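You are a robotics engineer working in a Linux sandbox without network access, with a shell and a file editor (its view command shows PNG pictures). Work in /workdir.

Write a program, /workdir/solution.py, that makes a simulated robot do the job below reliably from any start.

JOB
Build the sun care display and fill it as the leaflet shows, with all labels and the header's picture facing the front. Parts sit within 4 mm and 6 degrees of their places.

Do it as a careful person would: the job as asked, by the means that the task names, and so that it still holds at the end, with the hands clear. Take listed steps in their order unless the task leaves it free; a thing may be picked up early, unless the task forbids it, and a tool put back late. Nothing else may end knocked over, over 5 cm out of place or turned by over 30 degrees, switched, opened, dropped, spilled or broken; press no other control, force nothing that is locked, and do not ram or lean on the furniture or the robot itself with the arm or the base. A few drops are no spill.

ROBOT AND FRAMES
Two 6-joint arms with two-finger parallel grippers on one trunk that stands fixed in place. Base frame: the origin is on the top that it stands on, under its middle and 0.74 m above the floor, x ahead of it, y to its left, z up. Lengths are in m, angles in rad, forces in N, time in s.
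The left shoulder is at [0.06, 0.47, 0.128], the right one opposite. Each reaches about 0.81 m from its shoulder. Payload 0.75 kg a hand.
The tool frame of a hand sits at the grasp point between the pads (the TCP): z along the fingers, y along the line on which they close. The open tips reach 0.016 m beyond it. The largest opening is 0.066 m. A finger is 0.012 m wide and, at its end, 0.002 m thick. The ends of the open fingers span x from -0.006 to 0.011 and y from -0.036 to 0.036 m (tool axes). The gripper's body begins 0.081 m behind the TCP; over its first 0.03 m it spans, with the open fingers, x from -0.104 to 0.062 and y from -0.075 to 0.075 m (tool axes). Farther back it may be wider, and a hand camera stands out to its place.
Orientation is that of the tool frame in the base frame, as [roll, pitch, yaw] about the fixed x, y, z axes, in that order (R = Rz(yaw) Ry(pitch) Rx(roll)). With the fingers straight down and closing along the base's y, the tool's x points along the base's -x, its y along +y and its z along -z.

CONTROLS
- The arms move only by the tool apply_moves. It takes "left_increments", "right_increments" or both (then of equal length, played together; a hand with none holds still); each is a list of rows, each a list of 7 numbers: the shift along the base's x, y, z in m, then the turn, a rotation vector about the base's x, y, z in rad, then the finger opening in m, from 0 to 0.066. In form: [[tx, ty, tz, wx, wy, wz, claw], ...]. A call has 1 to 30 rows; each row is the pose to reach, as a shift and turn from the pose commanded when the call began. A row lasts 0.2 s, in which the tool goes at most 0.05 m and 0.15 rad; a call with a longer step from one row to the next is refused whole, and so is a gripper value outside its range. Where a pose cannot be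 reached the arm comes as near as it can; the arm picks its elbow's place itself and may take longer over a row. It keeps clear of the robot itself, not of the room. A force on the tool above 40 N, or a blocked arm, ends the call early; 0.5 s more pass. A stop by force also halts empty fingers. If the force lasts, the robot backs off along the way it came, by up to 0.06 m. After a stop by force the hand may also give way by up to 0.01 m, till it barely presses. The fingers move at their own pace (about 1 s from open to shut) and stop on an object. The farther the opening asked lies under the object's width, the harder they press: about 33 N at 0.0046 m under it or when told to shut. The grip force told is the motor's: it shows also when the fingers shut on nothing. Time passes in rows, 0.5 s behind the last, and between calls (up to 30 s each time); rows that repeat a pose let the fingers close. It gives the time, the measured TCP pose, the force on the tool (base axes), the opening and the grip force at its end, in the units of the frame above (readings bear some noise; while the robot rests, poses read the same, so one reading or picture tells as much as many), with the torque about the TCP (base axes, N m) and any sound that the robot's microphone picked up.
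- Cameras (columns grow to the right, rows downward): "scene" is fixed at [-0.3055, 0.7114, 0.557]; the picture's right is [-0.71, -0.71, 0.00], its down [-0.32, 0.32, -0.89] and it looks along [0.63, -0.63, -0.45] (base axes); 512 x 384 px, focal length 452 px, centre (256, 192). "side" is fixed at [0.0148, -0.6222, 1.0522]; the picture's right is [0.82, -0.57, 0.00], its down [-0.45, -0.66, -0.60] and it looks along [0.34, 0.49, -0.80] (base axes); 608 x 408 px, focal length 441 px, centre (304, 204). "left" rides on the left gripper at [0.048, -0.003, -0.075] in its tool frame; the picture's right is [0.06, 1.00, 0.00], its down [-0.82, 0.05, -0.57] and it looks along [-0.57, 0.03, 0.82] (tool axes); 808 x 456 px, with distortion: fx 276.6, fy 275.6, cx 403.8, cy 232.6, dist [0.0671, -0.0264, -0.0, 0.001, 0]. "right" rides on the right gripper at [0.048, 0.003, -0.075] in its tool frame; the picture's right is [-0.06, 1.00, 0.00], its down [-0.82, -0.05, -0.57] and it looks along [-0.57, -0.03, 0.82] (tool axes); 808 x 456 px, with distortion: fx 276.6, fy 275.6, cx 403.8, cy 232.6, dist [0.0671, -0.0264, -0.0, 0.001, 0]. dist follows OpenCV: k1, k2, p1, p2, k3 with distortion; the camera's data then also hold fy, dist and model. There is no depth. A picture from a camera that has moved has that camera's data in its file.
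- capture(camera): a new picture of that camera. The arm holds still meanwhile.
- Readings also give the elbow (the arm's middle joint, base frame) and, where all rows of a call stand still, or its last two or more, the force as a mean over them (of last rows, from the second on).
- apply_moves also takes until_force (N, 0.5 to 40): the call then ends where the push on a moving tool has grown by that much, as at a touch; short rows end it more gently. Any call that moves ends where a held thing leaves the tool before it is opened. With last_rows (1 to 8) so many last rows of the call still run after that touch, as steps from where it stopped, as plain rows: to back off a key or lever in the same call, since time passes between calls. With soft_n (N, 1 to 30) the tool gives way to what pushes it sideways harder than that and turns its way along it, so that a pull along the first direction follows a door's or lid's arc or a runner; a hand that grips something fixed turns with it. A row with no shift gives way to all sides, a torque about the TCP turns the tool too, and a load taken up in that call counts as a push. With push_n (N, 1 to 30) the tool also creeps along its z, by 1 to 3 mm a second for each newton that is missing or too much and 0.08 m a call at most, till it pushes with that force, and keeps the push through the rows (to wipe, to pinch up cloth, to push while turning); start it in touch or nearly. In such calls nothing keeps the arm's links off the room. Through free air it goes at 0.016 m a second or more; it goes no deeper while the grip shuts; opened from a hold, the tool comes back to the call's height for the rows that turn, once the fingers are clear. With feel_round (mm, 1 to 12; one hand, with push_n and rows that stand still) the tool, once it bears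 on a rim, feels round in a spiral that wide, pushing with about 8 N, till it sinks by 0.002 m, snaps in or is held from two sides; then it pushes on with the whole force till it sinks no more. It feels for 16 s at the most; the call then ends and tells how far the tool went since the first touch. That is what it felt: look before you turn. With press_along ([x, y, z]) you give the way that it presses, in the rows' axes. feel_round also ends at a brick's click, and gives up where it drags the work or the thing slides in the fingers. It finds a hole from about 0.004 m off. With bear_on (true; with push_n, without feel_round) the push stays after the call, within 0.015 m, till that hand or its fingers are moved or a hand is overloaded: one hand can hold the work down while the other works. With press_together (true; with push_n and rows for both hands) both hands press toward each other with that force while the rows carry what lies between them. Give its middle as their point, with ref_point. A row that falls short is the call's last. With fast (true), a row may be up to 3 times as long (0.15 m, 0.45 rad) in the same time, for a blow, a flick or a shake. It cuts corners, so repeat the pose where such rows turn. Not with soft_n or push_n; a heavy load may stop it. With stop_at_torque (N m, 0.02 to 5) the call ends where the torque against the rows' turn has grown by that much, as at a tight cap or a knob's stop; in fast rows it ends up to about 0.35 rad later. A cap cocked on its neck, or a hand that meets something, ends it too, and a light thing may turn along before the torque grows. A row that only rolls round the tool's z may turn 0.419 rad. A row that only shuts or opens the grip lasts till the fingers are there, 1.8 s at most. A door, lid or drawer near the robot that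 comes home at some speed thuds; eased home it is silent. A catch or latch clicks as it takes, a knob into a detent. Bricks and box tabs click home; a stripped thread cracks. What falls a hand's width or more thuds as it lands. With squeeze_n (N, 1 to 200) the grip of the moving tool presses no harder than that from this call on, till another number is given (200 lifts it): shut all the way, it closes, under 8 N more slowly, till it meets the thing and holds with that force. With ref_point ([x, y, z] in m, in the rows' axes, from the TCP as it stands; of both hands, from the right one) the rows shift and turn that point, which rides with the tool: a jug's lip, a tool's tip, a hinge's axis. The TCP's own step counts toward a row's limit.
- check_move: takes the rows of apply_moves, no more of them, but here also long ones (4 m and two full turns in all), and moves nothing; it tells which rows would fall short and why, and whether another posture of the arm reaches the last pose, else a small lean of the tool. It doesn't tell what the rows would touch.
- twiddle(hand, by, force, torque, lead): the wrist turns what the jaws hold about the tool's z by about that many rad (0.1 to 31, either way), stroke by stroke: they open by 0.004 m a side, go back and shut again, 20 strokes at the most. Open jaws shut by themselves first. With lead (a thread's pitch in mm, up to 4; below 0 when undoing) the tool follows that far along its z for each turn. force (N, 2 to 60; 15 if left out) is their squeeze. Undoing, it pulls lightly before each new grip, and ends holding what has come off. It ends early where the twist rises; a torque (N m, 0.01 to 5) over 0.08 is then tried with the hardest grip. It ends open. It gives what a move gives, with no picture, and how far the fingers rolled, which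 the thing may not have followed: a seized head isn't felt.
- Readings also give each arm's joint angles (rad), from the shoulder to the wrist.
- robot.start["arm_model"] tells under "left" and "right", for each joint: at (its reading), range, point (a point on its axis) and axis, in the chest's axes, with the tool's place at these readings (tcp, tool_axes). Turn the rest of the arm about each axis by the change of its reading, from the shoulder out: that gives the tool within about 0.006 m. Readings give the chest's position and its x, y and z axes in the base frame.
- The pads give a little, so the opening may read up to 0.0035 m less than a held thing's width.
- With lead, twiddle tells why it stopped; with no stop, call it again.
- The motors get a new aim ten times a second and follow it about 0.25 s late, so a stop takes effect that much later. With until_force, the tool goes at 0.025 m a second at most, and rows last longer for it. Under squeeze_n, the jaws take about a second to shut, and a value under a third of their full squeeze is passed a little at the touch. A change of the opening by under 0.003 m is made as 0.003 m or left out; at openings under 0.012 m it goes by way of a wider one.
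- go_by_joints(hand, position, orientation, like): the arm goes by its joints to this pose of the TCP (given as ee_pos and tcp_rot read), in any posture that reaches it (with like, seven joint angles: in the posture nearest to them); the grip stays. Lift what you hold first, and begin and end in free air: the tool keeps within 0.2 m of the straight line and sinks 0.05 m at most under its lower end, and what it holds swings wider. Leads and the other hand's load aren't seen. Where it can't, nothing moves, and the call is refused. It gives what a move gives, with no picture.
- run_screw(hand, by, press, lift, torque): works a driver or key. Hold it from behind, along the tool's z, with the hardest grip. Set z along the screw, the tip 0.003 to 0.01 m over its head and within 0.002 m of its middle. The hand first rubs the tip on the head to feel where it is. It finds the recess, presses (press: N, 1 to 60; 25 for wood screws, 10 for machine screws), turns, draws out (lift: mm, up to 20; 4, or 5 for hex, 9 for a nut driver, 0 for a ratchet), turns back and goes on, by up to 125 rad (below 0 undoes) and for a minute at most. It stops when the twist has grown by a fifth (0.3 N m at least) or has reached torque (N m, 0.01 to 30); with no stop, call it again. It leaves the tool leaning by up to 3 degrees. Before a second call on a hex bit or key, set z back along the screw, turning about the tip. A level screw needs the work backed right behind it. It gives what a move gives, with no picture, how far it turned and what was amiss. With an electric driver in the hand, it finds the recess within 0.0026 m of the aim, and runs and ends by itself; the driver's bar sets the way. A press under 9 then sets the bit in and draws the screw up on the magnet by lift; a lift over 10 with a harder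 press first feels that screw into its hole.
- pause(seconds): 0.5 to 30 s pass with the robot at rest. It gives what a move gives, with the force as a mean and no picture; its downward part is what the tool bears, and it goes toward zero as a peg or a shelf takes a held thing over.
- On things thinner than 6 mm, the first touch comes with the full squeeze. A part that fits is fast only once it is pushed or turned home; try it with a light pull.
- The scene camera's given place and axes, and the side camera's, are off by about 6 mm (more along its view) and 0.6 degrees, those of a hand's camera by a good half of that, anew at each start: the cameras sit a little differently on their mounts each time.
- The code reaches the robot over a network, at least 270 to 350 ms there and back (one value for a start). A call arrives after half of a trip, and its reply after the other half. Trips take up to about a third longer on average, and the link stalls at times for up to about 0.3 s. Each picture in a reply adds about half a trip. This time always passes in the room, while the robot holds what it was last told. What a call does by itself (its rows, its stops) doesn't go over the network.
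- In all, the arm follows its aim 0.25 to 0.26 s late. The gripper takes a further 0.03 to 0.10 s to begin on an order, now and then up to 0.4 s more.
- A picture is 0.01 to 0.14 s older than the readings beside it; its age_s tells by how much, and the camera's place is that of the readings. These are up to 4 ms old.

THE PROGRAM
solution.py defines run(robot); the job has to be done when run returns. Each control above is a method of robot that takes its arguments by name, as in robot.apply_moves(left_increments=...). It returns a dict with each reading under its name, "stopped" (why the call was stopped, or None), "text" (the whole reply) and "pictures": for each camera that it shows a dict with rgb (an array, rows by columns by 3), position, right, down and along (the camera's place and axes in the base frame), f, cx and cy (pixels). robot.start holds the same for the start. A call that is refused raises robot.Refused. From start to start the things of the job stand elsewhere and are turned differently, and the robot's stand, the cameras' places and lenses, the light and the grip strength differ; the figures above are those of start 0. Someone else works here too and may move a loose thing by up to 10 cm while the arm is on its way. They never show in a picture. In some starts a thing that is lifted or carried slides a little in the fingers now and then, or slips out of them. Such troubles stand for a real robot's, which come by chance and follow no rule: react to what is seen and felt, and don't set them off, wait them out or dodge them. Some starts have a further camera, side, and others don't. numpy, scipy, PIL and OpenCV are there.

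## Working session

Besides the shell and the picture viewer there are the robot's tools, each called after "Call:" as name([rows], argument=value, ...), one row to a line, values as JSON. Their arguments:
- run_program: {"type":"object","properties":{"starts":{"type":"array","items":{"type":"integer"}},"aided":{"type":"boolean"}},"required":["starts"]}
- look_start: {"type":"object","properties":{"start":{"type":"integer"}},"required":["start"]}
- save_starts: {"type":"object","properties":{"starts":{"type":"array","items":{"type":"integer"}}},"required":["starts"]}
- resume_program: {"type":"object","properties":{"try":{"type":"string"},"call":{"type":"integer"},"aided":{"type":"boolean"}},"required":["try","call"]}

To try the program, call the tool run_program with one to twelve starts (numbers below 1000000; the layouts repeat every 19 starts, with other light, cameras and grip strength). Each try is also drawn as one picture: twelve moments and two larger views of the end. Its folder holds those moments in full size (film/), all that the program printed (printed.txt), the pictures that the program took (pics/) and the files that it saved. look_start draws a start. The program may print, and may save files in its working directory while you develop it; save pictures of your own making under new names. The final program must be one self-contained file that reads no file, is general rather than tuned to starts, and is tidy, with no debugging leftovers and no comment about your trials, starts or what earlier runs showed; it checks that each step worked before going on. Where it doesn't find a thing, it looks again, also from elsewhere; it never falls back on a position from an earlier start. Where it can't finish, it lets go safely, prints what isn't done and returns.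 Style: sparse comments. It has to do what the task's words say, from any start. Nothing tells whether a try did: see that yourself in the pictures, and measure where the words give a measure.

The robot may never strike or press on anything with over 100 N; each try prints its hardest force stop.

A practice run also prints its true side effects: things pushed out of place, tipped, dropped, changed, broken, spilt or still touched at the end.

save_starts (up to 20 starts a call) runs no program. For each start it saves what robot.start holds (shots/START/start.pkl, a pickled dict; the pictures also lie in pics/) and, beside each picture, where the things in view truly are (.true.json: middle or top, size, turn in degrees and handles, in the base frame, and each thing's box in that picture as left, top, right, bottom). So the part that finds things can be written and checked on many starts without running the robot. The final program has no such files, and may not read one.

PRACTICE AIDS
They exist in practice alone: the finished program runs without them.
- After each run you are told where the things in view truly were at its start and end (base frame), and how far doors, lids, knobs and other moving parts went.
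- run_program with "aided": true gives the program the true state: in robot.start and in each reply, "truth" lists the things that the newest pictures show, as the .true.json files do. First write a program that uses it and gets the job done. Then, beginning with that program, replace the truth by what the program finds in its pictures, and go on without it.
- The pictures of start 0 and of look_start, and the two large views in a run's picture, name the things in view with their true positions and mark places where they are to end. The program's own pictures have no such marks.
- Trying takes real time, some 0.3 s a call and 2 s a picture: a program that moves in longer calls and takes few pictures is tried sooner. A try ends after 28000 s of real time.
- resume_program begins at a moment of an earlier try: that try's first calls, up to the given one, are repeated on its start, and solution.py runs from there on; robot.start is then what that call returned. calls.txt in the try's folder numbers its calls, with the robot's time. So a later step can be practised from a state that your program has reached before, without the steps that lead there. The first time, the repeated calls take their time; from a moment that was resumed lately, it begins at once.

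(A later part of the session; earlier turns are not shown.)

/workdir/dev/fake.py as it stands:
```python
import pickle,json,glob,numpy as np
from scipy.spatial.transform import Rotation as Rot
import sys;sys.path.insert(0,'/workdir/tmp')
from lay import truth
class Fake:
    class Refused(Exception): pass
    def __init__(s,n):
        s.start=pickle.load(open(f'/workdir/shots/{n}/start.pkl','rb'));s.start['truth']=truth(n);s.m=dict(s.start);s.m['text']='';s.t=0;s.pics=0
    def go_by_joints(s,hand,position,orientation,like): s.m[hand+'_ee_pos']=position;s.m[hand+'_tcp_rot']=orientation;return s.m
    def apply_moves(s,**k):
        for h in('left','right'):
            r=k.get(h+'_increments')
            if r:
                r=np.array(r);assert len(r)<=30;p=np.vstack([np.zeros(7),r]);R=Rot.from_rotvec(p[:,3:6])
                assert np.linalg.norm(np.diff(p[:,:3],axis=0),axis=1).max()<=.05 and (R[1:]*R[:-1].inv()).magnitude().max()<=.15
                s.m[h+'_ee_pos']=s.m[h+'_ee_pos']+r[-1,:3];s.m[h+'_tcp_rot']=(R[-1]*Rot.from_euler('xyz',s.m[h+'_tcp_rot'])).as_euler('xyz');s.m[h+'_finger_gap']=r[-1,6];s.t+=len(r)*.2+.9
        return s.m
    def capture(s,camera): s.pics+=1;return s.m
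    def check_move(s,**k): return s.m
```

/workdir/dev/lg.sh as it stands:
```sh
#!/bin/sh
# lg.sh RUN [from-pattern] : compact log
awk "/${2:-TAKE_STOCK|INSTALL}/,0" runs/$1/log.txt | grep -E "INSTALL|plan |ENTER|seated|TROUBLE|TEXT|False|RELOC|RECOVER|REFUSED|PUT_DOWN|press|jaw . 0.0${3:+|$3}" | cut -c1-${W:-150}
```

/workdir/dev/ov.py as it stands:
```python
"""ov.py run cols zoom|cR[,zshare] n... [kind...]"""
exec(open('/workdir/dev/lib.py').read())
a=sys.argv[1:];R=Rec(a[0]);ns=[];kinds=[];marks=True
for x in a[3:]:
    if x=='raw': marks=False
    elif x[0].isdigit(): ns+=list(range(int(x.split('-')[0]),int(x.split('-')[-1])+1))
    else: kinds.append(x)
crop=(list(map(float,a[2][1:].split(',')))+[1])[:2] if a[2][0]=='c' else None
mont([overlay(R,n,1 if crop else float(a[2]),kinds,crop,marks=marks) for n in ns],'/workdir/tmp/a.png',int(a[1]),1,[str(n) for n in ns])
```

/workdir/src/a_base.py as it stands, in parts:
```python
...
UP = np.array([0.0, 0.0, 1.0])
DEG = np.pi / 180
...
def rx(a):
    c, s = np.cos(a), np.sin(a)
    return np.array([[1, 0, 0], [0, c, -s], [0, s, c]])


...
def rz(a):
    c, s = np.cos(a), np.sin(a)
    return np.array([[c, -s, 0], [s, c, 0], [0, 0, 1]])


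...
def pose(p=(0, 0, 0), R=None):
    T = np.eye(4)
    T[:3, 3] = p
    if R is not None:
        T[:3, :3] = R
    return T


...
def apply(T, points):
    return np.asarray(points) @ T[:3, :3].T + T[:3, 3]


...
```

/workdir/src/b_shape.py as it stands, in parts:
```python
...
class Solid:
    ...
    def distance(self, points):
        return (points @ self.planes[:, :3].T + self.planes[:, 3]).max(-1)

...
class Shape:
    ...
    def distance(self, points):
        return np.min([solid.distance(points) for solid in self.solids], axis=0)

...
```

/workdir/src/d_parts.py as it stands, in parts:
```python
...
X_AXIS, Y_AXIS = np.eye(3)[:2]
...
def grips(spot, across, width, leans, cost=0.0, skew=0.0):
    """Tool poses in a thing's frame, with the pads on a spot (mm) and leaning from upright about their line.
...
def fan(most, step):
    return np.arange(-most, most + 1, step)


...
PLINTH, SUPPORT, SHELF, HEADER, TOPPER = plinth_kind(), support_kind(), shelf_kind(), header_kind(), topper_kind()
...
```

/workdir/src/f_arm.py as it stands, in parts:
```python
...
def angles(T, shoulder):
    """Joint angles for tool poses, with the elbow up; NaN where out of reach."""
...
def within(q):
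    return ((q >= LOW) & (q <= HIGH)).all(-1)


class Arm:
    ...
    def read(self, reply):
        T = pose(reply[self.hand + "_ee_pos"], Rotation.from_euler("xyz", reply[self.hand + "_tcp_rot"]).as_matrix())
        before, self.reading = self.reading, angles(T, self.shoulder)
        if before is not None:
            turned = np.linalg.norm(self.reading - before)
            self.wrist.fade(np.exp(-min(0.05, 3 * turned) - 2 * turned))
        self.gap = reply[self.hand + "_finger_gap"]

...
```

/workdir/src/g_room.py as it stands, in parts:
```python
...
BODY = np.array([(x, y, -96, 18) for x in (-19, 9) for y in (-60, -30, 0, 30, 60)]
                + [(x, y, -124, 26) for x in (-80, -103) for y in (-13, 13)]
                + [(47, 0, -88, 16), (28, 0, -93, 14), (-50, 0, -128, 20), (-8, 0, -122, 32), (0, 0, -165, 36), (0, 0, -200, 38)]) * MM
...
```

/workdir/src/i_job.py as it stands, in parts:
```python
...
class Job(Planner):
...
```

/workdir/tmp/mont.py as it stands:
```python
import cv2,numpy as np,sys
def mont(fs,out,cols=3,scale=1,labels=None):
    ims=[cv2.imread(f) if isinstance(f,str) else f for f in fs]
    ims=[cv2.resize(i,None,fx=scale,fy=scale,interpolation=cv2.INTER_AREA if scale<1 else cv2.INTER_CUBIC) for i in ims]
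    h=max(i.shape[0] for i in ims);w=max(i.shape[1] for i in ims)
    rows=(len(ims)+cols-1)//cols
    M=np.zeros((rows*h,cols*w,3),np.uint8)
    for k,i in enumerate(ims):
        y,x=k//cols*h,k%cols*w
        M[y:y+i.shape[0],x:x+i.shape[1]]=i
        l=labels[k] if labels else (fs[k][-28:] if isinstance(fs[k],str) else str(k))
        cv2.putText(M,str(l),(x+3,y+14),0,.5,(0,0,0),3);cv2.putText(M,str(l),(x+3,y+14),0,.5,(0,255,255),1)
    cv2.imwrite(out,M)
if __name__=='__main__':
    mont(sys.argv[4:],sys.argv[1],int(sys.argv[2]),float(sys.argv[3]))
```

Call:
run_program(starts=[0,2,3,6,12], aided=true)

```text
start 0: the program ran to its end; ended at 403 s after 149 calls; force stops 0; side effects: ds header is still touched; picture: runs/018_start0/film.png
truly, at the start (base frame, m): shelf support middle [0.328, 0.494, 0.044], turned -122.0 degrees; shelf support middle [0.296, 0.444, 0.044], turned -122.0 degrees; display shelf middle [0.083, -0.23, 0.007], turned -124.0 degrees; header board middle [0.591, 0.223, 0.108], turned -106.0 degrees; sun topper middle [0.245, 0.364, 0.04], turned -122.0 degrees; yellow tester tube middle [0.423, -0.422, 0.056], turned 146.0 degrees; orange tester tube middle [0.624, 0.022, 0.056], turned -39.0 degrees; blue tester tube middle [0.456, -0.125, 0.056], turned -18.0 degrees; green tester bottle middle [0.445, -0.222, 0.044], turned 175.0 degrees; white tester bottle middle [0.529, -0.053, 0.044], turned -69.0 degrees; cooling mask carton middle [0.433, -0.298, 0.041], turned 39.0 degrees; lip balm stick middle [0.518, -0.301, 0.035], turned 109.0 degrees; lip balm stick middle [0.382, -0.122, 0.035], turned -55.0 degrees; slotted part holder middle [0.28, 0.418, 0.011], turned -122.0 degrees; slotted board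 holder middle [0.595, 0.222, 0.011], turned -106.0 degrees; display plinth middle [0.335, 0.08, 0.013], turned -90.0 degrees
truly, at the end (base frame, m): shelf support middle [0.363, -0.038, 0.048], turned -90.0 degrees; shelf support middle [0.363, 0.198, 0.048], turned 90.0 degrees; display shelf middle [0.363, 0.079, 0.073], turned 90.0 degrees; header board middle [0.419, 0.046, 0.132], turned -91.0 degrees; sun topper middle [0.245, 0.363, 0.04], turned -122.0 degrees; yellow tester tube middle [0.423, -0.422, 0.056], turned 146.0 degrees; orange tester tube middle [0.624, 0.022, 0.056], turned -39.0 degrees; blue tester tube middle [0.456, -0.125, 0.056], turned -18.0 degrees; green tester bottle middle [0.445, -0.222, 0.044], turned 175.0 degrees; white tester bottle middle [0.545, -0.053, 0.044], turned -72.0 degrees; cooling mask carton middle [0.433, -0.298, 0.041], turned 39.0 degrees; lip balm stick middle [0.518, -0.301, 0.035], turned 109.0 degrees; lip balm stick middle [0.382, -0.122, 0.035], turned -55.0 degrees; slotted board holder middle [0.48, 0.034, 0.011], turned -88.0 degrees; display plinth middle [0.335, 0.08, 0.013], turned -90.0 degrees; leaflet middle [0.664, -0.27, 0.133], turned -90.0 degrees
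CRASH Trouble('stuck') run/run/work/_install/install/recover
calls 149 pics 64 t 401 cpu 90 done 3

start 2: the program ran to its end; ended at 828 s after 328 calls; force stops 0; side effects: ds sun is still touched; picture: runs/018_start2/film.png
truly, at the start (base frame, m): shelf support middle [0.314, 0.482, 0.044], turned -97.0 degrees; shelf support middle [0.307, 0.422, 0.044], turned -97.0 degrees; display shelf middle [0.212, -0.305, 0.007], turned -76.0 degrees; header board middle [0.629, 0.139, 0.108], turned -83.0 degrees; sun topper middle [0.295, 0.328, 0.04], turned -97.0 degrees; yellow tester tube middle [0.397, -0.453, 0.056], turned -174.0 degrees; orange tester tube middle [0.421, -0.365, 0.056], turned 130.0 degrees; blue tester tube middle [0.159, -0.058, 0.056], turned -45.0 degrees; green tester bottle middle [0.416, -0.26, 0.044], turned -121.0 degrees; white tester bottle middle [0.505, 0.003, 0.044], turned 179.0 degrees; cooling mask carton middle [0.57, -0.044, 0.041], turned -121.0 degrees; lip balm stick middle [0.483, -0.15, 0.035], turned 172.0 degrees; lip balm stick middle [0.32, -0.249, 0.035], turned -132.0 degrees; display plinth middle [0.335, 0.03, 0.013], turned -90.0 degrees; slotted part holder middle [0.303, 0.392, 0.011], turned -97.0 degrees; slotted board holder middle [0.632, 0.139, 0.011], turned -83.0 degrees
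truly, at the end (base frame, m): shelf support middle [0.363, -0.088, 0.048], turned -90.0 degrees; shelf support middle [0.364, 0.148, 0.048], turned -90.0 degrees; display shelf middle [0.364, 0.03, 0.073], turned 90.0 degrees; header board middle [0.405, 0.03, 0.109], turned -90.0 degrees; sun topper middle [0.407, 0.03, 0.245], turned -91.0 degrees; yellow tester tube middle [0.397, -0.453, 0.056], turned -174.0 degrees; orange tester tube middle [0.421, -0.365, 0.056], turned 130.0 degrees; blue tester tube middle [0.159, -0.058, 0.056], turned -45.0 degrees; green tester bottle middle [0.416, -0.26, 0.044], turned -121.0 degrees; white tester bottle middle [0.505, 0.003, 0.044], turned 179.0 degrees; cooling mask carton middle [0.57, -0.044, 0.041], turned -121.0 degrees; lip balm stick middle [0.483, -0.15, 0.035], turned 172.0 degrees; lip balm stick middle [0.32, -0.249, 0.035], turned -132.0 degrees; display plinth middle [0.335, 0.03, 0.013], turned -90.0 degrees; slotted board holder middle [0.632, 0.14, 0.011], turned -83.0 degrees; slotted part holder middle [0.303, 0.392, 0.011], turned -97.0 degrees
CRASH Trouble('stuck') run/run/work/_install/install/recover
calls 328 pics 151 t 828 cpu 137 done 4

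start 3: the program ran to its end; ended at 256 s after 89 calls; force stops 0; side effects: none; picture: runs/018_start3/film.png
truly, at the start (base frame, m): shelf support middle [0.286, 0.37, 0.044], turned -76.0 degrees; shelf support middle [0.3, 0.312, 0.044], turned -76.0 degrees; display shelf middle [0.299, -0.581, 0.007], turned -175.0 degrees; header board middle [0.493, 0.043, 0.108], turned -109.0 degrees; sun topper middle [0.323, 0.22, 0.04], turned -76.0 degrees; yellow tester tube middle [0.334, -0.325, 0.056], turned -88.0 degrees; orange tester tube middle [0.175, -0.343, 0.056], turned -54.0 degrees; blue tester tube middle [0.43, -0.21, 0.056], turned -158.0 degrees; green tester bottle middle [0.403, -0.282, 0.044], turned -2.0 degrees; white tester bottle middle [0.466, -0.138, 0.044], turned 40.0 degrees; cooling mask carton middle [0.432, -0.409, 0.041], turned -82.0 degrees; lip balm stick middle [0.296, -0.467, 0.035], turned -85.0 degrees; lip balm stick middle [0.107, -0.125, 0.035], turned -143.0 degrees; slotted part holder middle [0.307, 0.283, 0.011], turned -76.0 degrees; slotted board holder middle [0.497, 0.041, 0.011], turned -109.0 degrees; display plinth middle [0.285, -0.07, 0.013], turned -90.0 degrees
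truly, at the end (base frame, m): shelf support middle [0.313, -0.188, 0.048], turned -90.0 degrees; shelf support middle [0.313, 0.048, 0.048], turned -90.0 degrees; display shelf middle [0.299, -0.581, 0.007], turned -175.0 degrees; header board middle [0.493, 0.043, 0.108], turned -109.0 degrees; sun topper middle [0.323, 0.218, 0.04], turned -76.0 degrees; yellow tester tube middle [0.334, -0.325, 0.056], turned -88.0 degrees; orange tester tube middle [0.175, -0.343, 0.056], turned -54.0 degrees; blue tester tube middle [0.43, -0.21, 0.056], turned -158.0 degrees; green tester bottle middle [0.403, -0.282, 0.044], turned -2.0 degrees; white tester bottle middle [0.466, -0.138, 0.044], turned 40.0 degrees; cooling mask carton middle [0.432, -0.409, 0.041], turned -82.0 degrees; lip balm stick middle [0.296, -0.467, 0.035], turned -85.0 degrees; lip balm stick middle [0.107, -0.125, 0.035], turned -143.0 degrees; display plinth middle [0.285, -0.07, 0.013], turned -90.0 degrees; slotted board holder middle [0.497, 0.041, 0.011], turned -109.0 degrees; slotted part holder middle [0.307, 0.281, 0.011], turned -76.0 degrees
CRASH Trouble('stuck') run/run/work/_install/install/recover
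calls 89 pics 37 t 256 cpu 66 done 1

start 6: the program ran to its end; ended at 155 s after 49 calls; force stops 0; side effects: ds cheek0 is still touched; picture: runs/018_start6/film.png
truly, at the start (base frame, m): shelf support middle [0.267, 0.347, 0.044], turned -54.0 degrees; shelf support middle [0.302, 0.298, 0.044], turned -54.0 degrees; display shelf middle [0.507, -0.388, 0.007], turned 90.0 degrees; header board middle [0.506, 0.124, 0.108], turned -96.0 degrees; sun topper middle [0.357, 0.221, 0.04], turned -54.0 degrees; yellow tester tube middle [0.356, -0.337, 0.056], turned 175.0 degrees; orange tester tube middle [0.177, -0.281, 0.056], turned 138.0 degrees; blue tester tube middle [0.281, -0.376, 0.056], turned -122.0 degrees; green tester bottle middle [0.46, -0.6, 0.044], turned -43.0 degrees; white tester bottle middle [0.425, -0.376, 0.044], turned -7.0 degrees; cooling mask carton middle [0.302, -0.447, 0.041], turned -180.0 degrees; lip balm stick middle [0.289, -0.308, 0.035], turned 32.0 degrees; lip balm stick middle [0.615, -0.064, 0.035], turned -68.0 degrees; display plinth middle [0.335, -0.07, 0.013], turned -90.0 degrees; slotted board holder middle [0.51, 0.123, 0.011], turned -96.0 degrees; slotted part holder middle [0.319, 0.273, 0.011], turned -54.0 degrees
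truly, at the end (base frame, m): shelf support middle [0.267, 0.347, 0.077], turned -55.0 degrees; shelf support middle [0.302, 0.298, 0.044], turned -54.0 degrees; display shelf middle [0.507, -0.388, 0.007], turned 90.0 degrees; header board middle [0.506, 0.124, 0.108], turned -96.0 degrees; sun topper middle [0.357, 0.221, 0.04], turned -54.0 degrees; yellow tester tube middle [0.356, -0.337, 0.056], turned 175.0 degrees; orange tester tube middle [0.177, -0.281, 0.056], turned 138.0 degrees; blue tester tube middle [0.281, -0.376, 0.056], turned -122.0 degrees; green tester bottle middle [0.46, -0.6, 0.044], turned -43.0 degrees; white tester bottle middle [0.425, -0.376, 0.044], turned -7.0 degrees; cooling mask carton middle [0.302, -0.447, 0.041], turned -180.0 degrees; lip balm stick middle [0.289, -0.308, 0.035], turned 32.0 degrees; lip balm stick middle [0.615, -0.064, 0.035], turned -68.0 degrees; slotted part holder middle [0.319, 0.273, 0.011], turned -54.0 degrees; slotted board holder middle [0.51, 0.123, 0.011], turned -96.0 degrees; pink rugby ball middle [0.63, 0.39, 0.056], turned 93.0 degrees
CRASH Trouble('stuck') run/run/work/_install/install/recover
calls 49 pics 20 t 154 cpu 59 done 0

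start 12: the program ran to its end; ended at 101 s after 38 calls; force stops 0; side effects: none; picture: runs/018_start12/film.png
truly, at the start (base frame, m): shelf support middle [0.369, 0.318, 0.044], turned -115.0 degrees; shelf support middle [0.343, 0.264, 0.044], turned -115.0 degrees; display shelf middle [0.265, -0.405, 0.007], turned 89.0 degrees; header board middle [0.619, 0.044, 0.108], turned -73.0 degrees; sun topper middle [0.303, 0.178, 0.04], turned -115.0 degrees; yellow tester tube middle [0.525, -0.453, 0.056], turned 82.0 degrees; orange tester tube middle [0.527, -0.182, 0.056], turned -138.0 degrees; blue tester tube middle [0.426, -0.532, 0.056], turned 79.0 degrees; green tester bottle middle [0.426, -0.444, 0.044], turned -127.0 degrees; white tester bottle middle [0.149, -0.336, 0.044], turned -140.0 degrees; cooling mask carton middle [0.352, -0.394, 0.041], turned -159.0 degrees; lip balm stick middle [0.072, -0.334, 0.035], turned 55.0 degrees; lip balm stick middle [0.425, -0.283, 0.035], turned -5.0 degrees; slotted part holder middle [0.331, 0.237, 0.011], turned -115.0 degrees; display plinth middle [0.335, -0.07, 0.013], turned -90.0 degrees; slotted board holder middle [0.623, 0.045, 0.011], turned -73.0 degrees
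truly, at the end (base frame, m): shelf support middle [0.369, 0.318, 0.044], turned -115.0 degrees; shelf support middle [0.343, 0.264, 0.044], turned -115.0 degrees; display shelf middle [0.265, -0.405, 0.007], turned 89.0 degrees; header board middle [0.619, 0.044, 0.108], turned -73.0 degrees; sun topper middle [0.303, 0.178, 0.04], turned -115.0 degrees; yellow tester tube middle [0.525, -0.453, 0.056], turned 82.0 degrees; orange tester tube middle [0.527, -0.182, 0.056], turned -138.0 degrees; blue tester tube middle [0.426, -0.532, 0.056], turned 79.0 degrees; green tester bottle middle [0.426, -0.444, 0.044], turned -127.0 degrees; white tester bottle middle [0.149, -0.336, 0.044], turned -140.0 degrees; cooling mask carton middle [0.352, -0.394, 0.041], turned -159.0 degrees; lip balm stick middle [0.072, -0.334, 0.035], turned 55.0 degrees; lip balm stick middle [0.425, -0.283, 0.035], turned -5.0 degrees; sun stick carton middle [0.24, 0.8, 0.009], turned 7.0 degrees
solution.py:419: RuntimeWarning: invalid value encountered in sqrt
  tries = rng.normal(size=(int(np.clip(40 * np.prod(np.maximum(np.sqrt(sizes) / 2, 1)), 300, 20000)), 6))
CRASH ValueError('cannot convert float NaN to integer') run/run/work/take_stock/search/search/_fit/fit/_find/find
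calls 38 pics 16 t 101 cpu 25 done 0
```

```bash
cd /workdir; awk 'NR%8==1' tmp/mon.txt
```

```text
14:13:08 363 3620 0.13 25768 python3.13 13468 process_api
14:15:49 1003 2981 0.84 177716 python3.13 176316 python3.13
14:18:30 848 3136 1.34 212080 python3.13 211824 python3.13
14:21:10 631 3352 0.21 187336 python3.13 187076 python3.13
14:23:50 632 3351 0.14 190212 python3.13 189952 python3.13
14:26:30 504 3480 0.14 196644 python3.13 25768 python3.13
14:29:11 499 3484 0.02 197404 python3.13 25768 python3.13
14:31:51 502 3482 0.04 198156 python3.13 25768 python3.13
14:34:31 505 3479 0.26 198772 python3.13 25768 python3.13
14:37:12 500 3484 0.18 199444 python3.13 25768 python3.13
14:39:52 350 3634 0.01 25768 python3.13 16664 python3.13
```

```bash
cd /workdir && echo S0; dev/lg.sh 018_start0 "INSTALL header" "MOVED|line|header True" | sed 's/  */ /g'; echo S3; dev/lg.sh 018_start3 "" MOVED | sed 's/  */ /g'; echo S6; dev/lg.sh 018_start6 "" MOVED| sed 's/  */ /g'; echo S2;  dev/lg.sh 018_start2 "" MOVED | sed 's/  */ /g' | head -75
```

```text
S0
 126 339.3 INSTALL header
 129 351.3 #55L header True n113 s0.83 u5.6 d[1.2 -11.3 -0.1 2.3 -0.1 0.1] err[2.2 -2.3 0.4] 0.0d lean 2.4/2 
 129 351.3 plan L w4 spot[28 0 190] z[0.47 0.21 -0.86] x[-0.88 0.11 -0.46] 
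 131 357.6 #56L header True n116 s0.91 u0.5 d[-0.7 1.0 0.2 -0.1 -0.1 -0.1] err[3.7 -1.9 0.5] -0.0d lean 2.2/2 
 132 361.0 line L miss[-0.1 1.9 -2.9] F[-7 1 -5]
 133 363.4 line L miss[-0.1 0.8 -2.3] F[12 -4 5]
 134 366.3 line L miss[0.5 1.2 0.2] F[10 -4 4]
 135 366.3 #57L header True n98 s0.92 u1.6 d[0.1 -0.5 1.3 -0.1 -0.0 -0.0] err[3.6 -1.6 0.5] -0.0d lean 2.1/2 
 136 368.4 MOVED header board [0.591, 0.223, 0.108] -106.0 [0.6, 0.219, 0.109] -108.0 8
 136 368.4 MOVED slotted board holder [0.595, 0.222, 0.011] -106.0 [0.612, 0.216, 0.013] -108.0 2
 136 368.4 jaw L 0.0 -> 5.0 33.5N 
 137 371.6 MOVED slotted board holder [0.612, 0.216, 0.013] -108.0 [0.625, 0.204, 0.028] -105.0 10
 137 371.6 line L miss[-3.4 1.6 -3.3] z 44.4 F[-10 4 -8]
 138 371.6 #58L header True n80 s0.94 u1.2 d[5.6 -6.0 0.3 -1.8 -1.7 -0.2] err[3.5 0.8 1.5] 0.3d lean 13.2/13 z 42.8
 139 379.2 MOVED white tester bottle [0.529, -0.053, 0.044] -69.0 [0.545, -0.053, 0.044] -72.0 0
 139 379.2 MOVED slotted board holder [0.625, 0.204, 0.028] -105.0 [0.48, 0.034, 0.011] -88.0 0
 140 379.2 #59L header False n32 s0.54 u2.8 d[0.6 -0.1 0.0 0.3 -0.2 0.1] err[-4.2 30.6 7.0] 1.4d lean 0.6/20 at[-4.6 2.6 13.6 0.4 0.3 -0.4]
 140 379.2 #59L header True n31 s0.89 u2.2 d[-13.8 12.4 7.4 4.0 4.4 0.3] err[1.6 36.9 12.0] 1.7d lean 6.5/20 at[-18.8 15.4 19.2 4.3 4.7 -0.1]
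 142 385.6 #60R header False n90 s0.36 u13.8 d[6.3 -5.7 -1.0 -1.5 -2.3 0.7] err[1.7 36.7 11.3] 1.7d lean 6.4/20 at[-18.6 15.4 20.5 4.3 4.6 -0.1]
 142 385.6 #60R header False n165 s0.60 u33.0 d[74.4 9.7 -24.1 2.7 -20.0 1.8] err[1.7 36.7 11.3] 1.7d lean 6.4/20 at[-18.6 15.4 20.5 4.3 4.6 -0.1]
 144 391.1 #61R header False n79 s0.39 u14.9 d[65.3 3.4 -10.9 1.2 -19.7 -0.2] err[1.8 36.5 11.7] 1.8d lean 6.5/20 at[-18.4 15.7 21.0 4.4 4.6 0.1]
 144 391.1 #61R header False n82 s0.41 u7.8 d[65.3 3.6 -11.3 1.2 -19.7 -0.2] err[1.8 36.5 11.7] 1.8d lean 6.5/20 at[-18.4 15.7 21.0 4.4 4.6 0.1]
 146 396.1 #62R header False n124 s0.56 u13.9 d[82.0 -0.1 -11.6 0.3 -23.9 -0.4] err[1.8 37.4 10.9] 1.8d lean 6.5/20 at[-18.3 15.7 21.2 4.4 4.6 0.1]
 146 396.1 #62R header False n98 s0.46 u13.3 d[93.7 -2.3 -10.1 -0.3 -27.1 -0.4] err[1.8 37.4 10.9] 1.8d lean 6.5/20 at[-18.3 15.7 21.2 4.4 4.6 0.1]
 146 396.1 ENTER L header [1 1]
 147 401.1 line L miss[9.0 2.8 3.0] at[-4.3 7.0 13.3 -1.6 2.2 -0.1] F[10 -5 6]
 148 401.1 #63L header True n71 s0.77 u3.5 d[81.4 10.0 3.1 3.2 -19.7 -0.4] err[1.0 -8.5 -22.6] 0.4d lean 17.4/19 z 11.6
 149 401.1 #64R header True n145 s0.76 u1.2 d[5.0 0.2 0.4 0.1 -1.3 0.0] err[1.0 -11.1 -21.8] 0.4d lean 18.6/19 z 13.1
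 149 401.1 TROUBLE the way is out of reach line
 149 401.1 RECOVER 
 149 401.1 TROUBLE stuck recover
 File "solution.py", line 1819, in install
 File "solution.py", line 1887, in new
 File "solution.py", line 1784, in insert
 File "solution.py", line 1887, in new
 File "solution.py", line 1731, in enter
 File "solution.py", line 944, in settle
 self.line(T, speed=0.1)
 File "solution.py", line 1887, in new
 File "solution.py", line 934, in line
 File "solution.py", line 1972, in run
 File "solution.py", line 1840, in run
 File "solution.py", line 1833, in work
 File "solution.py", line 1959, in _install
 File "solution.py", line 1887, in new
 File "solution.py", line 1823, in install
 File "solution.py", line 1887, in new
 File "solution.py", line 1801, in recover
S3
 38 101.7 search part holder False [0 0 11] 
 47 152.1 INSTALL support
 49 157.6 plan L w56 spot[0 0 42] z[0.00 -0.81 -0.59] x[0.00 0.59 -0.81] 
 55 172.3 jaw L 0.0 -> 55.0 22.5N 
 60 186.2 #25L support False n74 s0.70 u23.3 d[-0.0 0.8 -2.9 0.9 -0.0 0.2] err[-3.1 1.5 3.3] -0.4d lean 0.3/1 at[-1.8 -1.4 11.4 0.2 0.1 -0.7]
 62 192.3 ENTER L support [1 1]
 66 202.1 press L miss[0.4 -1.2 1.1] at[-2.1 1.4 -1.4 -7.1 5.7 0.3] F[6 -13 -4]
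 68 206.5 press L miss[-2.2 -0.2 -0.3] at[0.3 0.8 -7.4 -3.4 6.5 0.1] F[-9 14 3]
 70 212.2 press L miss[1.2 -1.0 1.9] at[1.2 -1.0 -14.1 -0.3 0.0 -0.0] F[2 -3 -3]
 76 218.8 seated support True [0.6 0.3 -0.3 1.4 -0.2 0.4]
 76 218.8 INSTALL support
 79 230.4 plan L w6 spot[0 0 46] z[0.00 0.00 -1.00] x[1.00 0.00 0.00] 
 85 245.5 jaw L 0.0 -> 4.7 32.6N 
 88 254.7 TEXT apply_moves stopped in row 19 (left hand): the held thing left the tool; the commanded pose is now the measured one
 89 255.8 TROUBLE the arm stopped: stopped in row 19 (left hand): the held thing left the tool; the commanded pose is now the measured one go
 89 255.8 RECOVER 
 89 255.8 TROUBLE stuck recover
S6
 38 100.0 INSTALL support
 40 133.8 plan L w56 spot[0 0 42] z[0.00 0.74 -0.67] x[0.00 -0.67 -0.74] 
 47 151.0 jaw L 0.0 -> 55.0 23.1N 
 49 154.2 TROUBLE a pose is out of reach go
 49 154.2 RECOVER 
 49 154.2 TROUBLE stuck recover
S2
 38 103.2 INSTALL support
 40 136.4 plan L w56 spot[0 0 42] z[0.00 -0.59 -0.81] x[0.00 0.81 -0.59] 
 46 151.7 jaw L 0.0 -> 55.0 24.6N 
 53 171.1 ENTER L support [1 1]
 57 180.2 press L miss[-0.2 -2.4 2.5] at[-2.7 0.2 -0.1 -7.4 6.0 0.3] F[7 -14 -3]
 59 183.6 press L miss[-2.1 -0.3 1.1] at[0.4 0.7 -4.5 -3.6 6.3 0.1] F[-9 10 1]
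 61 189.4 press L miss[0.7 0.9 1.4] at[0.7 0.9 -14.6 -0.1 -0.1 0.1] F[3 -3 -2]
 67 196.9 seated support True [0.6 0.6 -0.5 1.3 -0.2 0.4]
 67 196.9 INSTALL support
 70 208.7 plan L w6 spot[0 0 46] z[0.00 0.00 -1.00] x[-1.00 0.00 0.00] 
 76 223.4 jaw L 0.0 -> 4.8 28.1N 
 82 240.3 ENTER L support [1 1]
 86 249.3 press L miss[0.2 -2.4 2.7] at[-2.2 0.2 0.2 -7.3 5.7 0.1] F[7 -8 1]
 88 253.2 press L miss[-2.7 -0.9 -0.0] at[-0.2 0.1 -5.6 -3.6 6.3 0.2] F[-9 7 -0]
 90 258.7 press L miss[0.2 0.1 2.2] at[0.2 0.1 -13.8 -0.2 0.2 0.1] F[6 -4 1]
 96 265.9 seated support True [0.1 -0.1 -0.3 0.3 0.1 0.1]
 96 265.9 INSTALL shelf
 99 277.2 plan R w56 spot[0 0 11] z[-0.24 0.00 -0.97] x[0.97 0.00 -0.24] 
 105 293.4 jaw R 0.0 -> 55.2 30.6N 
 112 314.3 ENTER R shelf [0 0]
 116 321.8 press R miss[0.4 -1.1 -2.9] at[1.1 0.4 -7.9 -0.1 -0.5 0.1] F[-1 -1 1]
 118 325.2 press R miss[0.9 1.0 1.7] at[-1.0 0.9 -17.3 0.2 0.1 0.2] F[4 8 12]
 124 332.0 seated shelf True [0.0 0.8 -0.1 0.4 -0.1 0.1]
 124 332.0 INSTALL header
 127 344.4 plan L w4 spot[-60 0 190] z[0.83 0.00 -0.56] x[-0.56 0.00 -0.83] 
 135 362.7 jaw L 0.0 -> 3.6 30.7N 
 141 381.9 #60R header False n222 s0.97 u27.8 d[0.3 -3.8 0.2 -0.1 0.1 -2.4] err[3.7 -4.0 0.0] 1.3d lean 0.3/0 at[-1.0 -0.6 11.5 -0.0 0.2 0.1]
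 143 386.4 ENTER L header [1 1]
 148 398.0 press L miss[-2.1 0.3 -2.1] at[-1.8 0.5 -2.7 -3.1 2.5 -0.0] F[-9 5 -2]
 150 401.1 press L miss[-0.6 1.2 -3.3] at[0.3 0.4 -11.5 -2.0 2.4 -0.1] F[8 -4 0]
 152 405.3 press L miss[0.4 -0.6 1.4] at[0.5 0.4 -20.2 0.0 0.0 0.2] F[8 -5 2]
 158 412.7 seated header True [-0.1 -0.4 -0.2 -1.9 -0.0 0.0]
 158 412.7 INSTALL topper
 161 425.4 plan L w12 spot[0 0 39] z[0.75 0.00 -0.66] x[-0.66 0.00 -0.75] 
 167 439.7 jaw L 0.0 -> 11.0 22.7N 
 175 460.6 ENTER L topper [1 1]
 179 470.5 press L miss[-0.2 -0.3 -1.7] at[0.3 -2.8 -1.9 -6.1 7.9 0.4] F[11 -9 3]
 181 474.7 press L miss[-0.6 -0.5 0.3] at[0.5 -1.6 -6.4 -3.1 7.8 0.2] F[10 -8 5]
 183 481.3 press L miss[-0.5 0.1 -1.4] at[-0.1 -0.5 -19.6 -0.0 0.2 0.1] F[9 -8 1]
 185 485.1 press L miss[-0.8 -0.2 5.6] at[0.2 -1.0 -26.1 0.2 -0.4 -0.0] F[-3 2 4]
 186 485.1 #81R header False n58 s0.50 u4.1 d[-0.5 -0.3 0.7 0.1 0.0 0.1] err[1.1 -3.5 -0.5] -0.6d lean 1.8/1 
 187 488.1 press L miss[1.9 -0.2 5.3] at[0.2 1.7 -26.6 0.4 -0.5 0.2] F[-4 3 3]
 189 491.2 press L miss[0.6 0.2 5.6] at[-0.2 0.5 -26.9 0.3 -0.3 0.4] F[2 -0 8]
 191 498.8 press L miss[1.6 0.4 6.5] at[-0.4 1.4 -26.5 0.5 -0.8 0.2] F[-7 8 2]
 193 506.6 press L miss[2.0 0.5 6.7] at[-0.5 1.8 -26.7 0.4 -0.7 0.3] F[-6 8 1]
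 195 511.4 ENTER L topper [-1 1]
 199 520.4 press L miss[-0.4 -1.0 -1.5] at[1.0 -3.0 -1.7 -6.4 -7.9 -0.5] F[10 -6 1]
 201 524.4 press L miss[0.1 -0.5 1.3] at[0.5 -1.0 -5.3 -3.1 -8.2 -0.1] F[10 -5 2]
 203 531.1 press L miss[0.3 0.1 1.4] at[-0.1 0.3 -16.2 -0.3 -0.2 0.1] F[-5 6 -0]
 205 534.7 press L miss[0.6 0.2 5.1] at[-0.2 0.5 -23.3 0.2 -0.2 0.4] F[3 1 6]
 207 538.0 press L miss[1.5 0.8 5.9] at[-0.8 1.3 -26.1 0.2 -0.3 0.6] F[0 0 6]
 209 541.2 press L miss[0.4 0.8 5.3] at[-0.8 0.2 -26.7 -0.0 -0.3 0.6] F[-6 4 4]
 211 544.1 press L miss[2.3 0.7 5.6] at[-0.8 2.1 -26.8 0.3 -0.5 0.7] F[-3 2 2]
 213 551.2 press L miss[1.9 0.3 6.4] at[-0.3 1.7 -26.6 0.4 -0.7 0.5] F[9 -7 5]
 215 558.6 press L miss[2.2 0.8 6.8] at[-0.8 2.0 -26.7 0.5 -0.1 0.7] F[8 -6 1]
 217 563.5 ENTER L topper [1 -1]
 219 567.3 #97L topper False n46 s0.96 u19.3 d[0.6 -1.8 0.5 -3.1 -0.1 -0.1] err[1.1 -4.4 0.7] 0.8d lean 9.1/7 at[0.3 -4.8 11.6 5.8 8.0 -0.4]
 222 575.4 press L miss[-0.5 -1.9 4.1] at[1.9 2.0 3.9 6.1 7.5 -0.3] F[-9 7 -2]
 223 575.4 #99R header False n50 s0.33 u0.3 d[0.1 0.1 -0.0 -0.0 -0.0 0.0] err[-2.5 -5.1 0.6] -0.5d lean 1.5/2 
 224 579.9 press L miss[-1.0 -1.5 5.1] at[1.5 -0.1 3.1 3.1 7.4 -0.5] F[-1 2 3]
 226 583.8 ENTER L topper [-1 -1]
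 229 588.9 #102R header False n57 s0.35 u0.7 d[0.2 -0.0 -0.3 -0.0 -0.0 0.0] err[-1.5 -5.1 -0.4] -0.5d lean 1.5/2 
 230 594.0 press L miss[0.5 -1.2 2.2] at[1.2 3.0 2.0 6.3 -8.1 0.5] F[-4 3 -0]
 231 594.0 #103R header False n59 s0.40 u2.4 d[0.2 0.3 -0.5 -0.1 -0.1 -0.1] err[-1.5 -5.1 -0.4] -0.5d lean 1.5/2 
 232 598.5 press L miss[-0.7 -0.6 -0.2] at[0.6 0.3 -4.1 2.9 -7.9 0.1] F[-8 4 -4]
 234 601.7 press L miss[-0.0 -0.4 0.3] at[0.4 1.0 -9.5 3.1 -7.9 0.3] F[1 -1 3]
 236 608.3 press L miss[1.6 0.8 2.2] at[-0.8 1.6 -19.4 0.0 -0.3 0.3] F[-8 7 -2]
 238 612.0 press L miss[2.8 0.3 5.3] at[-0.3 2.7 -26.3 0.4 -0.4 0.5] F[1 2 5]
 240 615.2 press L miss[1.7 0.7 5.0] at[-0.7 1.6 -27.0 0.1 -0.4 0.4] F[0 2 6]
 242 618.1 press L miss[1.8 0.5 5.8] at[-0.5 1.6 -26.7 0.1 -0.4 0.4] F[-5 8 2]
 244 625.1 press L miss[2.1 0.9 6.0] at[-0.9 1.9 -27.0 0.2 -0.4 0.4] F[9 -5 6]
 246 631.9 press L miss[1.8 0.9 6.8] at[-0.9 1.6 -26.6 0.3 -0.6 0.5] F[9 -7 4]
 248 636.8 ENTER L topper [1 1]
 252 646.1 press L miss[-0.1 -0.1 -0.6] at[0.1 -2.7 -0.8 -6.1 8.3 0.4] F[11 -9 4]
 253 646.1 #114R header False n53 s0.39 u1.5 d[0.3 -0.1 -0.2 0.1 0.1 0.0] err[2.3 -5.1 -0.4] -0.6d lean 1.5/0 
```

```bash
cd /workdir && sed -n '/ 79 .*plan/,/RECOVER/p' runs/018_start3/log.txt | cut -c1-200; tail -3 runs/018_start3/calls.txt | cut -c1-300; grep -B8 -A3 "left the tool" runs/012_start1/log.txt | cut -c1-200 | head -30; grep "END shelf" runs/012_start1/log.txt; ls runs/018_start3/film runs/018_start3 | head -40
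```

```text
  79  230.4  plan L w6 spot[0 0 46] z[0.00 0.00 -1.00] x[1.00 0.00 0.00] 
  79  230.4  PICK L support 
  79  230.4   PARK R
  80  236.5   go L [293 314 120] q[-0.57 -0.20 2.16 -0.03 1.16 2.34] miss[-0.1 -0.5 -0.6]
  81  236.5   #35L part holder True n129 s0.85 u5.9 d[3.0 -1.7 -2.2 -0.1 0.2 -0.2] err[-3.3 -2.7 -0.0] -0.4d lean 0.0/0 
  81  236.5   #35L support True n58 s0.65 u2.4 d[0.4 1.3 0.3 0.1 0.1 0.1] err[-3.2 -0.6 -1.1] -0.5d lean 1.8/0 
  82  240.0   line L miss[-0.4 -0.3 -0.8]  F[2 0 -2]
  83  242.9   line L miss[0.0 0.3 -0.5]  F[-1 -0 -0]
  84  242.9   #36L support True n81 s0.90 u8.5 d[0.4 2.4 1.0 1.4 -0.2 -0.1] err[-3.3 0.6 -0.8] -0.6d lean 0.5/0 
  85  245.5   jaw L 0.0 -> 4.7 32.6N 
  86  248.7   line L miss[-0.2 0.5 0.3] z 41.5 F[0 -0 0]
  87  248.7   #37L support True n58 s0.94 u0.3 d[0.3 0.4 0.8 0.5 -0.1 -0.1] err[-3.1 1.0 0.2] -0.5d lean 1.1/1 z 42.2
  87  248.7  INSERT L support 
  88  254.7   TEXT apply_moves stopped in row 19 (left hand): the held thing left the tool; the commanded pose is now the measured one
  89  255.8   TROUBLE the arm stopped: stopped in row 19 (left hand): the held thing left the tool; the commanded pose is now the measured one go
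  89  255.8  RECOVER 
87 249.1 s capture
88 254.7 s apply_moves
89 255.8 s go_by_joints
 134  335.9   #39R shelf True n236 s0.97 u0.2 d[-0.9 -1.2 -0.1 -0.0 0.0 -0.1] err[-4.4 -1.4 -0.0] -0.5d lean 0.0/0
 135  338.6   line R [144.8 -132.3 47.7] miss[0.1 1.2 -0.2][0.1 -0.0 0.0] F[1 0 4] gap 66.0 
 136  340.8   line R [145.6 -125.1 18.6] miss[-0.2 -0.4 0.9][0.1 0.2 0.1] F[1 0 3] gap 66.0 
 137  340.8   #40R shelf True n222 s0.93 u1.4 d[-0.6 -0.1 0.4 -0.1 0.1 -0.1] err[-4.3 -1.4 0.0] -0.6d lean 0.0/0
 138  343.6   jaw R 0.0 -> 55.4 22.6N 
 139  345.8   line R [145.4 -125.2 38.2] miss[-0.8 -0.6 0.9][-0.3 0.2 0.0] F[-0 0 -7] gap 55.4 
 140  345.8   #41R shelf True n229 s0.97 u0.1 d[0.0 -0.0 0.0 -0.6 0.1 -0.1] err[-5.5 -1.0 0.0] -0.6d lean 0.6/0
 140  345.8  INSERT R shelf 
 141  350.9   TEXT apply_moves heard: thud / stopped in row 11 (right hand): the held thing left the tool; the commanded pose is now the measured one
 142  351.9   TROUBLE the arm stopped: stopped in row 11 (right hand): the held thing left the tool; the commanded pose is now the measured one go
 142  351.9  RECOVER 
 142  351.9   TROUBLE stuck recover
 142  351.9 Traceback (most recent call last):
--
  File "solution.py", line 1760, in insert
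    self.go(arm, arm.solve(tool(HOVER)))
    ~~~~~~~^^^^^^^^^^^^^^^^^^^^^^^^^^^^^
  File "solution.py", line 1869, in new
    try: o = old(s, *a, **k)
             ~~~^^^^^^^^^^^^
  File "solution.py", line 1152, in go
    raise Trouble("the arm stopped: " + stopped)
<run_path>.Trouble: the arm stopped: stopped in row 11 (right hand): the held thing left the tool; the commanded pose is now the measured one

During handling of the above exception, another exception occurred:

 142  351.9 END shelf [218.6 -26.4 169.3] err[-2.4 56.6 162.3] -6.7d lean 0.2/0
runs/018_start3:
calls.txt
ck_47.pkl
ck_76.pkl
film
film.png
log.txt
pics
printed.txt
rec.pkl
solution.py

runs/018_start3/film:
00_0s.png
01_12s.png
02_29s.png
03_41s.png
04_65s.png
05_76s.png
06_97s.png
07_143s.png
08_172s.png
09_198s.png
10_237s.png
11_256s.png
```

View /workdir/runs/012_start1/film.png

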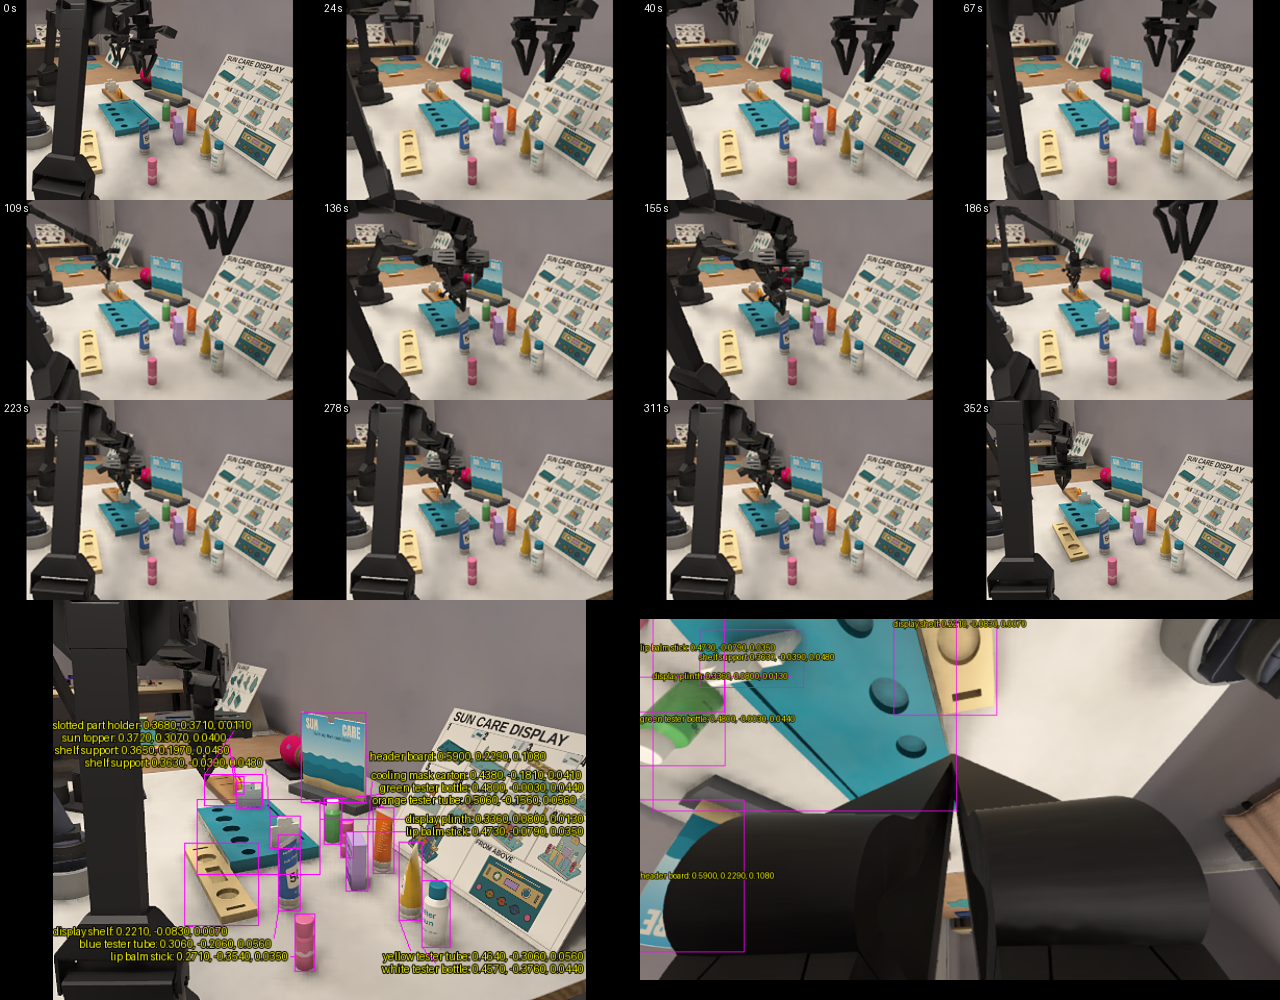

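```bash
cd /workdir && cat > tmp/hg.py <<'E'
exec(open('/workdir/dev/lib.py').read())
from fake import Fake,truth
for n in range(19):
    r=Fake(n);j=Job(r);t=[t for t in r.start['truth'] if t['name'].startswith('header')][0];s=[t for t in r.start['truth'] if t['name'].startswith('slotted board')][0];p=[t for t in r.start['truth'] if t['name'].startswith('display plinth')][0]
    T=pose([*s['centre'][:2],.006],rz(t['yaw']*DEG)@rx(2.2*DEG));S=pose([*p['centre'][:2],0],rz(-np.pi/2))@pose([0,.07,.0064])
    out=[]
    for a in j.arms:
        best=[]
        for z in (190,175,160,145,132):
          for x in (0,-28,28,-60,60):
            for G,_,w,c in grips((x,0,z),Y_AXIS,4,fan(70,5)):
                own=(HEADER.shape.distance(apply(G,BODY[:,:3]))-BODY[:,3]).min()
                if own<.003: continue
                q=angles(np.array([T@G,T@pose(UP*.024)@G,S@G,S@pose(UP*.03)@G]),a.shoulder)
                if within(q).all(): best.append((q[:,2].min(),x,z,np.degrees(np.arccos(-G[2,2]))*np.sign(G[0,2])))
        if best:
            b=max(best);c=max([b for b in best if abs(b[1])<30],default=None)
            out.append(f"{a.hand[0]} {np.round(b,2)} {np.round(c,2) if c else ''}")
    print(n,*out)
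E
python3 tmp/hg.py; python3 dev/ov.py 017_start8 3 c45,0.5 68 69 73 74 75 71 topper raw
```

```text
0
1 l [  1.63 -60.   132.    70.  ] [  1.5 -28.  190.   70. ]
2 l [  1.08 -60.   132.    70.  ] [  0.9 -28.  190.   70. ]
3 l [  1.03 -60.   132.    70.  ] [  0.92 -28.   190.    70.  ] r [  1.65  60.   132.   -70.  ] [  1.44  28.   190.   -70.  ]
4 l [  1.5 -60.  132.   70. ] [  1.34 -28.   190.    70.  ]
5 l [  1.56 -60.   132.    70.  ] [  1.47 -28.   190.    70.  ]
6 l [  1.47 -60.   132.    70.  ] [  1.37 -28.   190.    70.  ] r [  1.09  60.   132.   -70.  ] [  0.78  28.   190.   -70.  ]
7 l [  1.29 -60.   132.    70.  ] [  1.19 -28.   190.    70.  ]
8 l [  1.4 -60.  132.   70. ] [  1.27 -28.   190.    70.  ]
9 l [  1.61 -60.   132.    70.  ] [  1.41 -28.   190.    70.  ]
10 l [  1.75 -60.   132.    70.  ] [  1.58 -28.   190.    70.  ]
11 r [  1.51  60.   132.   -70.  ] [  1.14  28.   190.   -65.  ]
12 l [  1.25 -60.   132.    70.  ] [  1.01 -28.   190.    70.  ]
13 l [  2.05 -60.   132.    70.  ] [  1.89 -28.   190.    70.  ]
14 l [  1.79 -60.   132.    70.  ] [  1.59 -28.   190.    70.  ] r [  0.65  60.   132.   -70.  ] 
15 l [  1.2 -60.  132.   70. ] [  1.07 -28.   190.    70.  ]
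16 r [  1.3  60.  132.  -70. ] [  1.02  28.   190.   -70.  ]
17 l [  1.14 -60.   132.    70.  ] [  1.1 -28.  190.   70. ]
18 l [  1.75 -60.   132.    70.  ] [  1.58 -28.   190.    70.  ]
```

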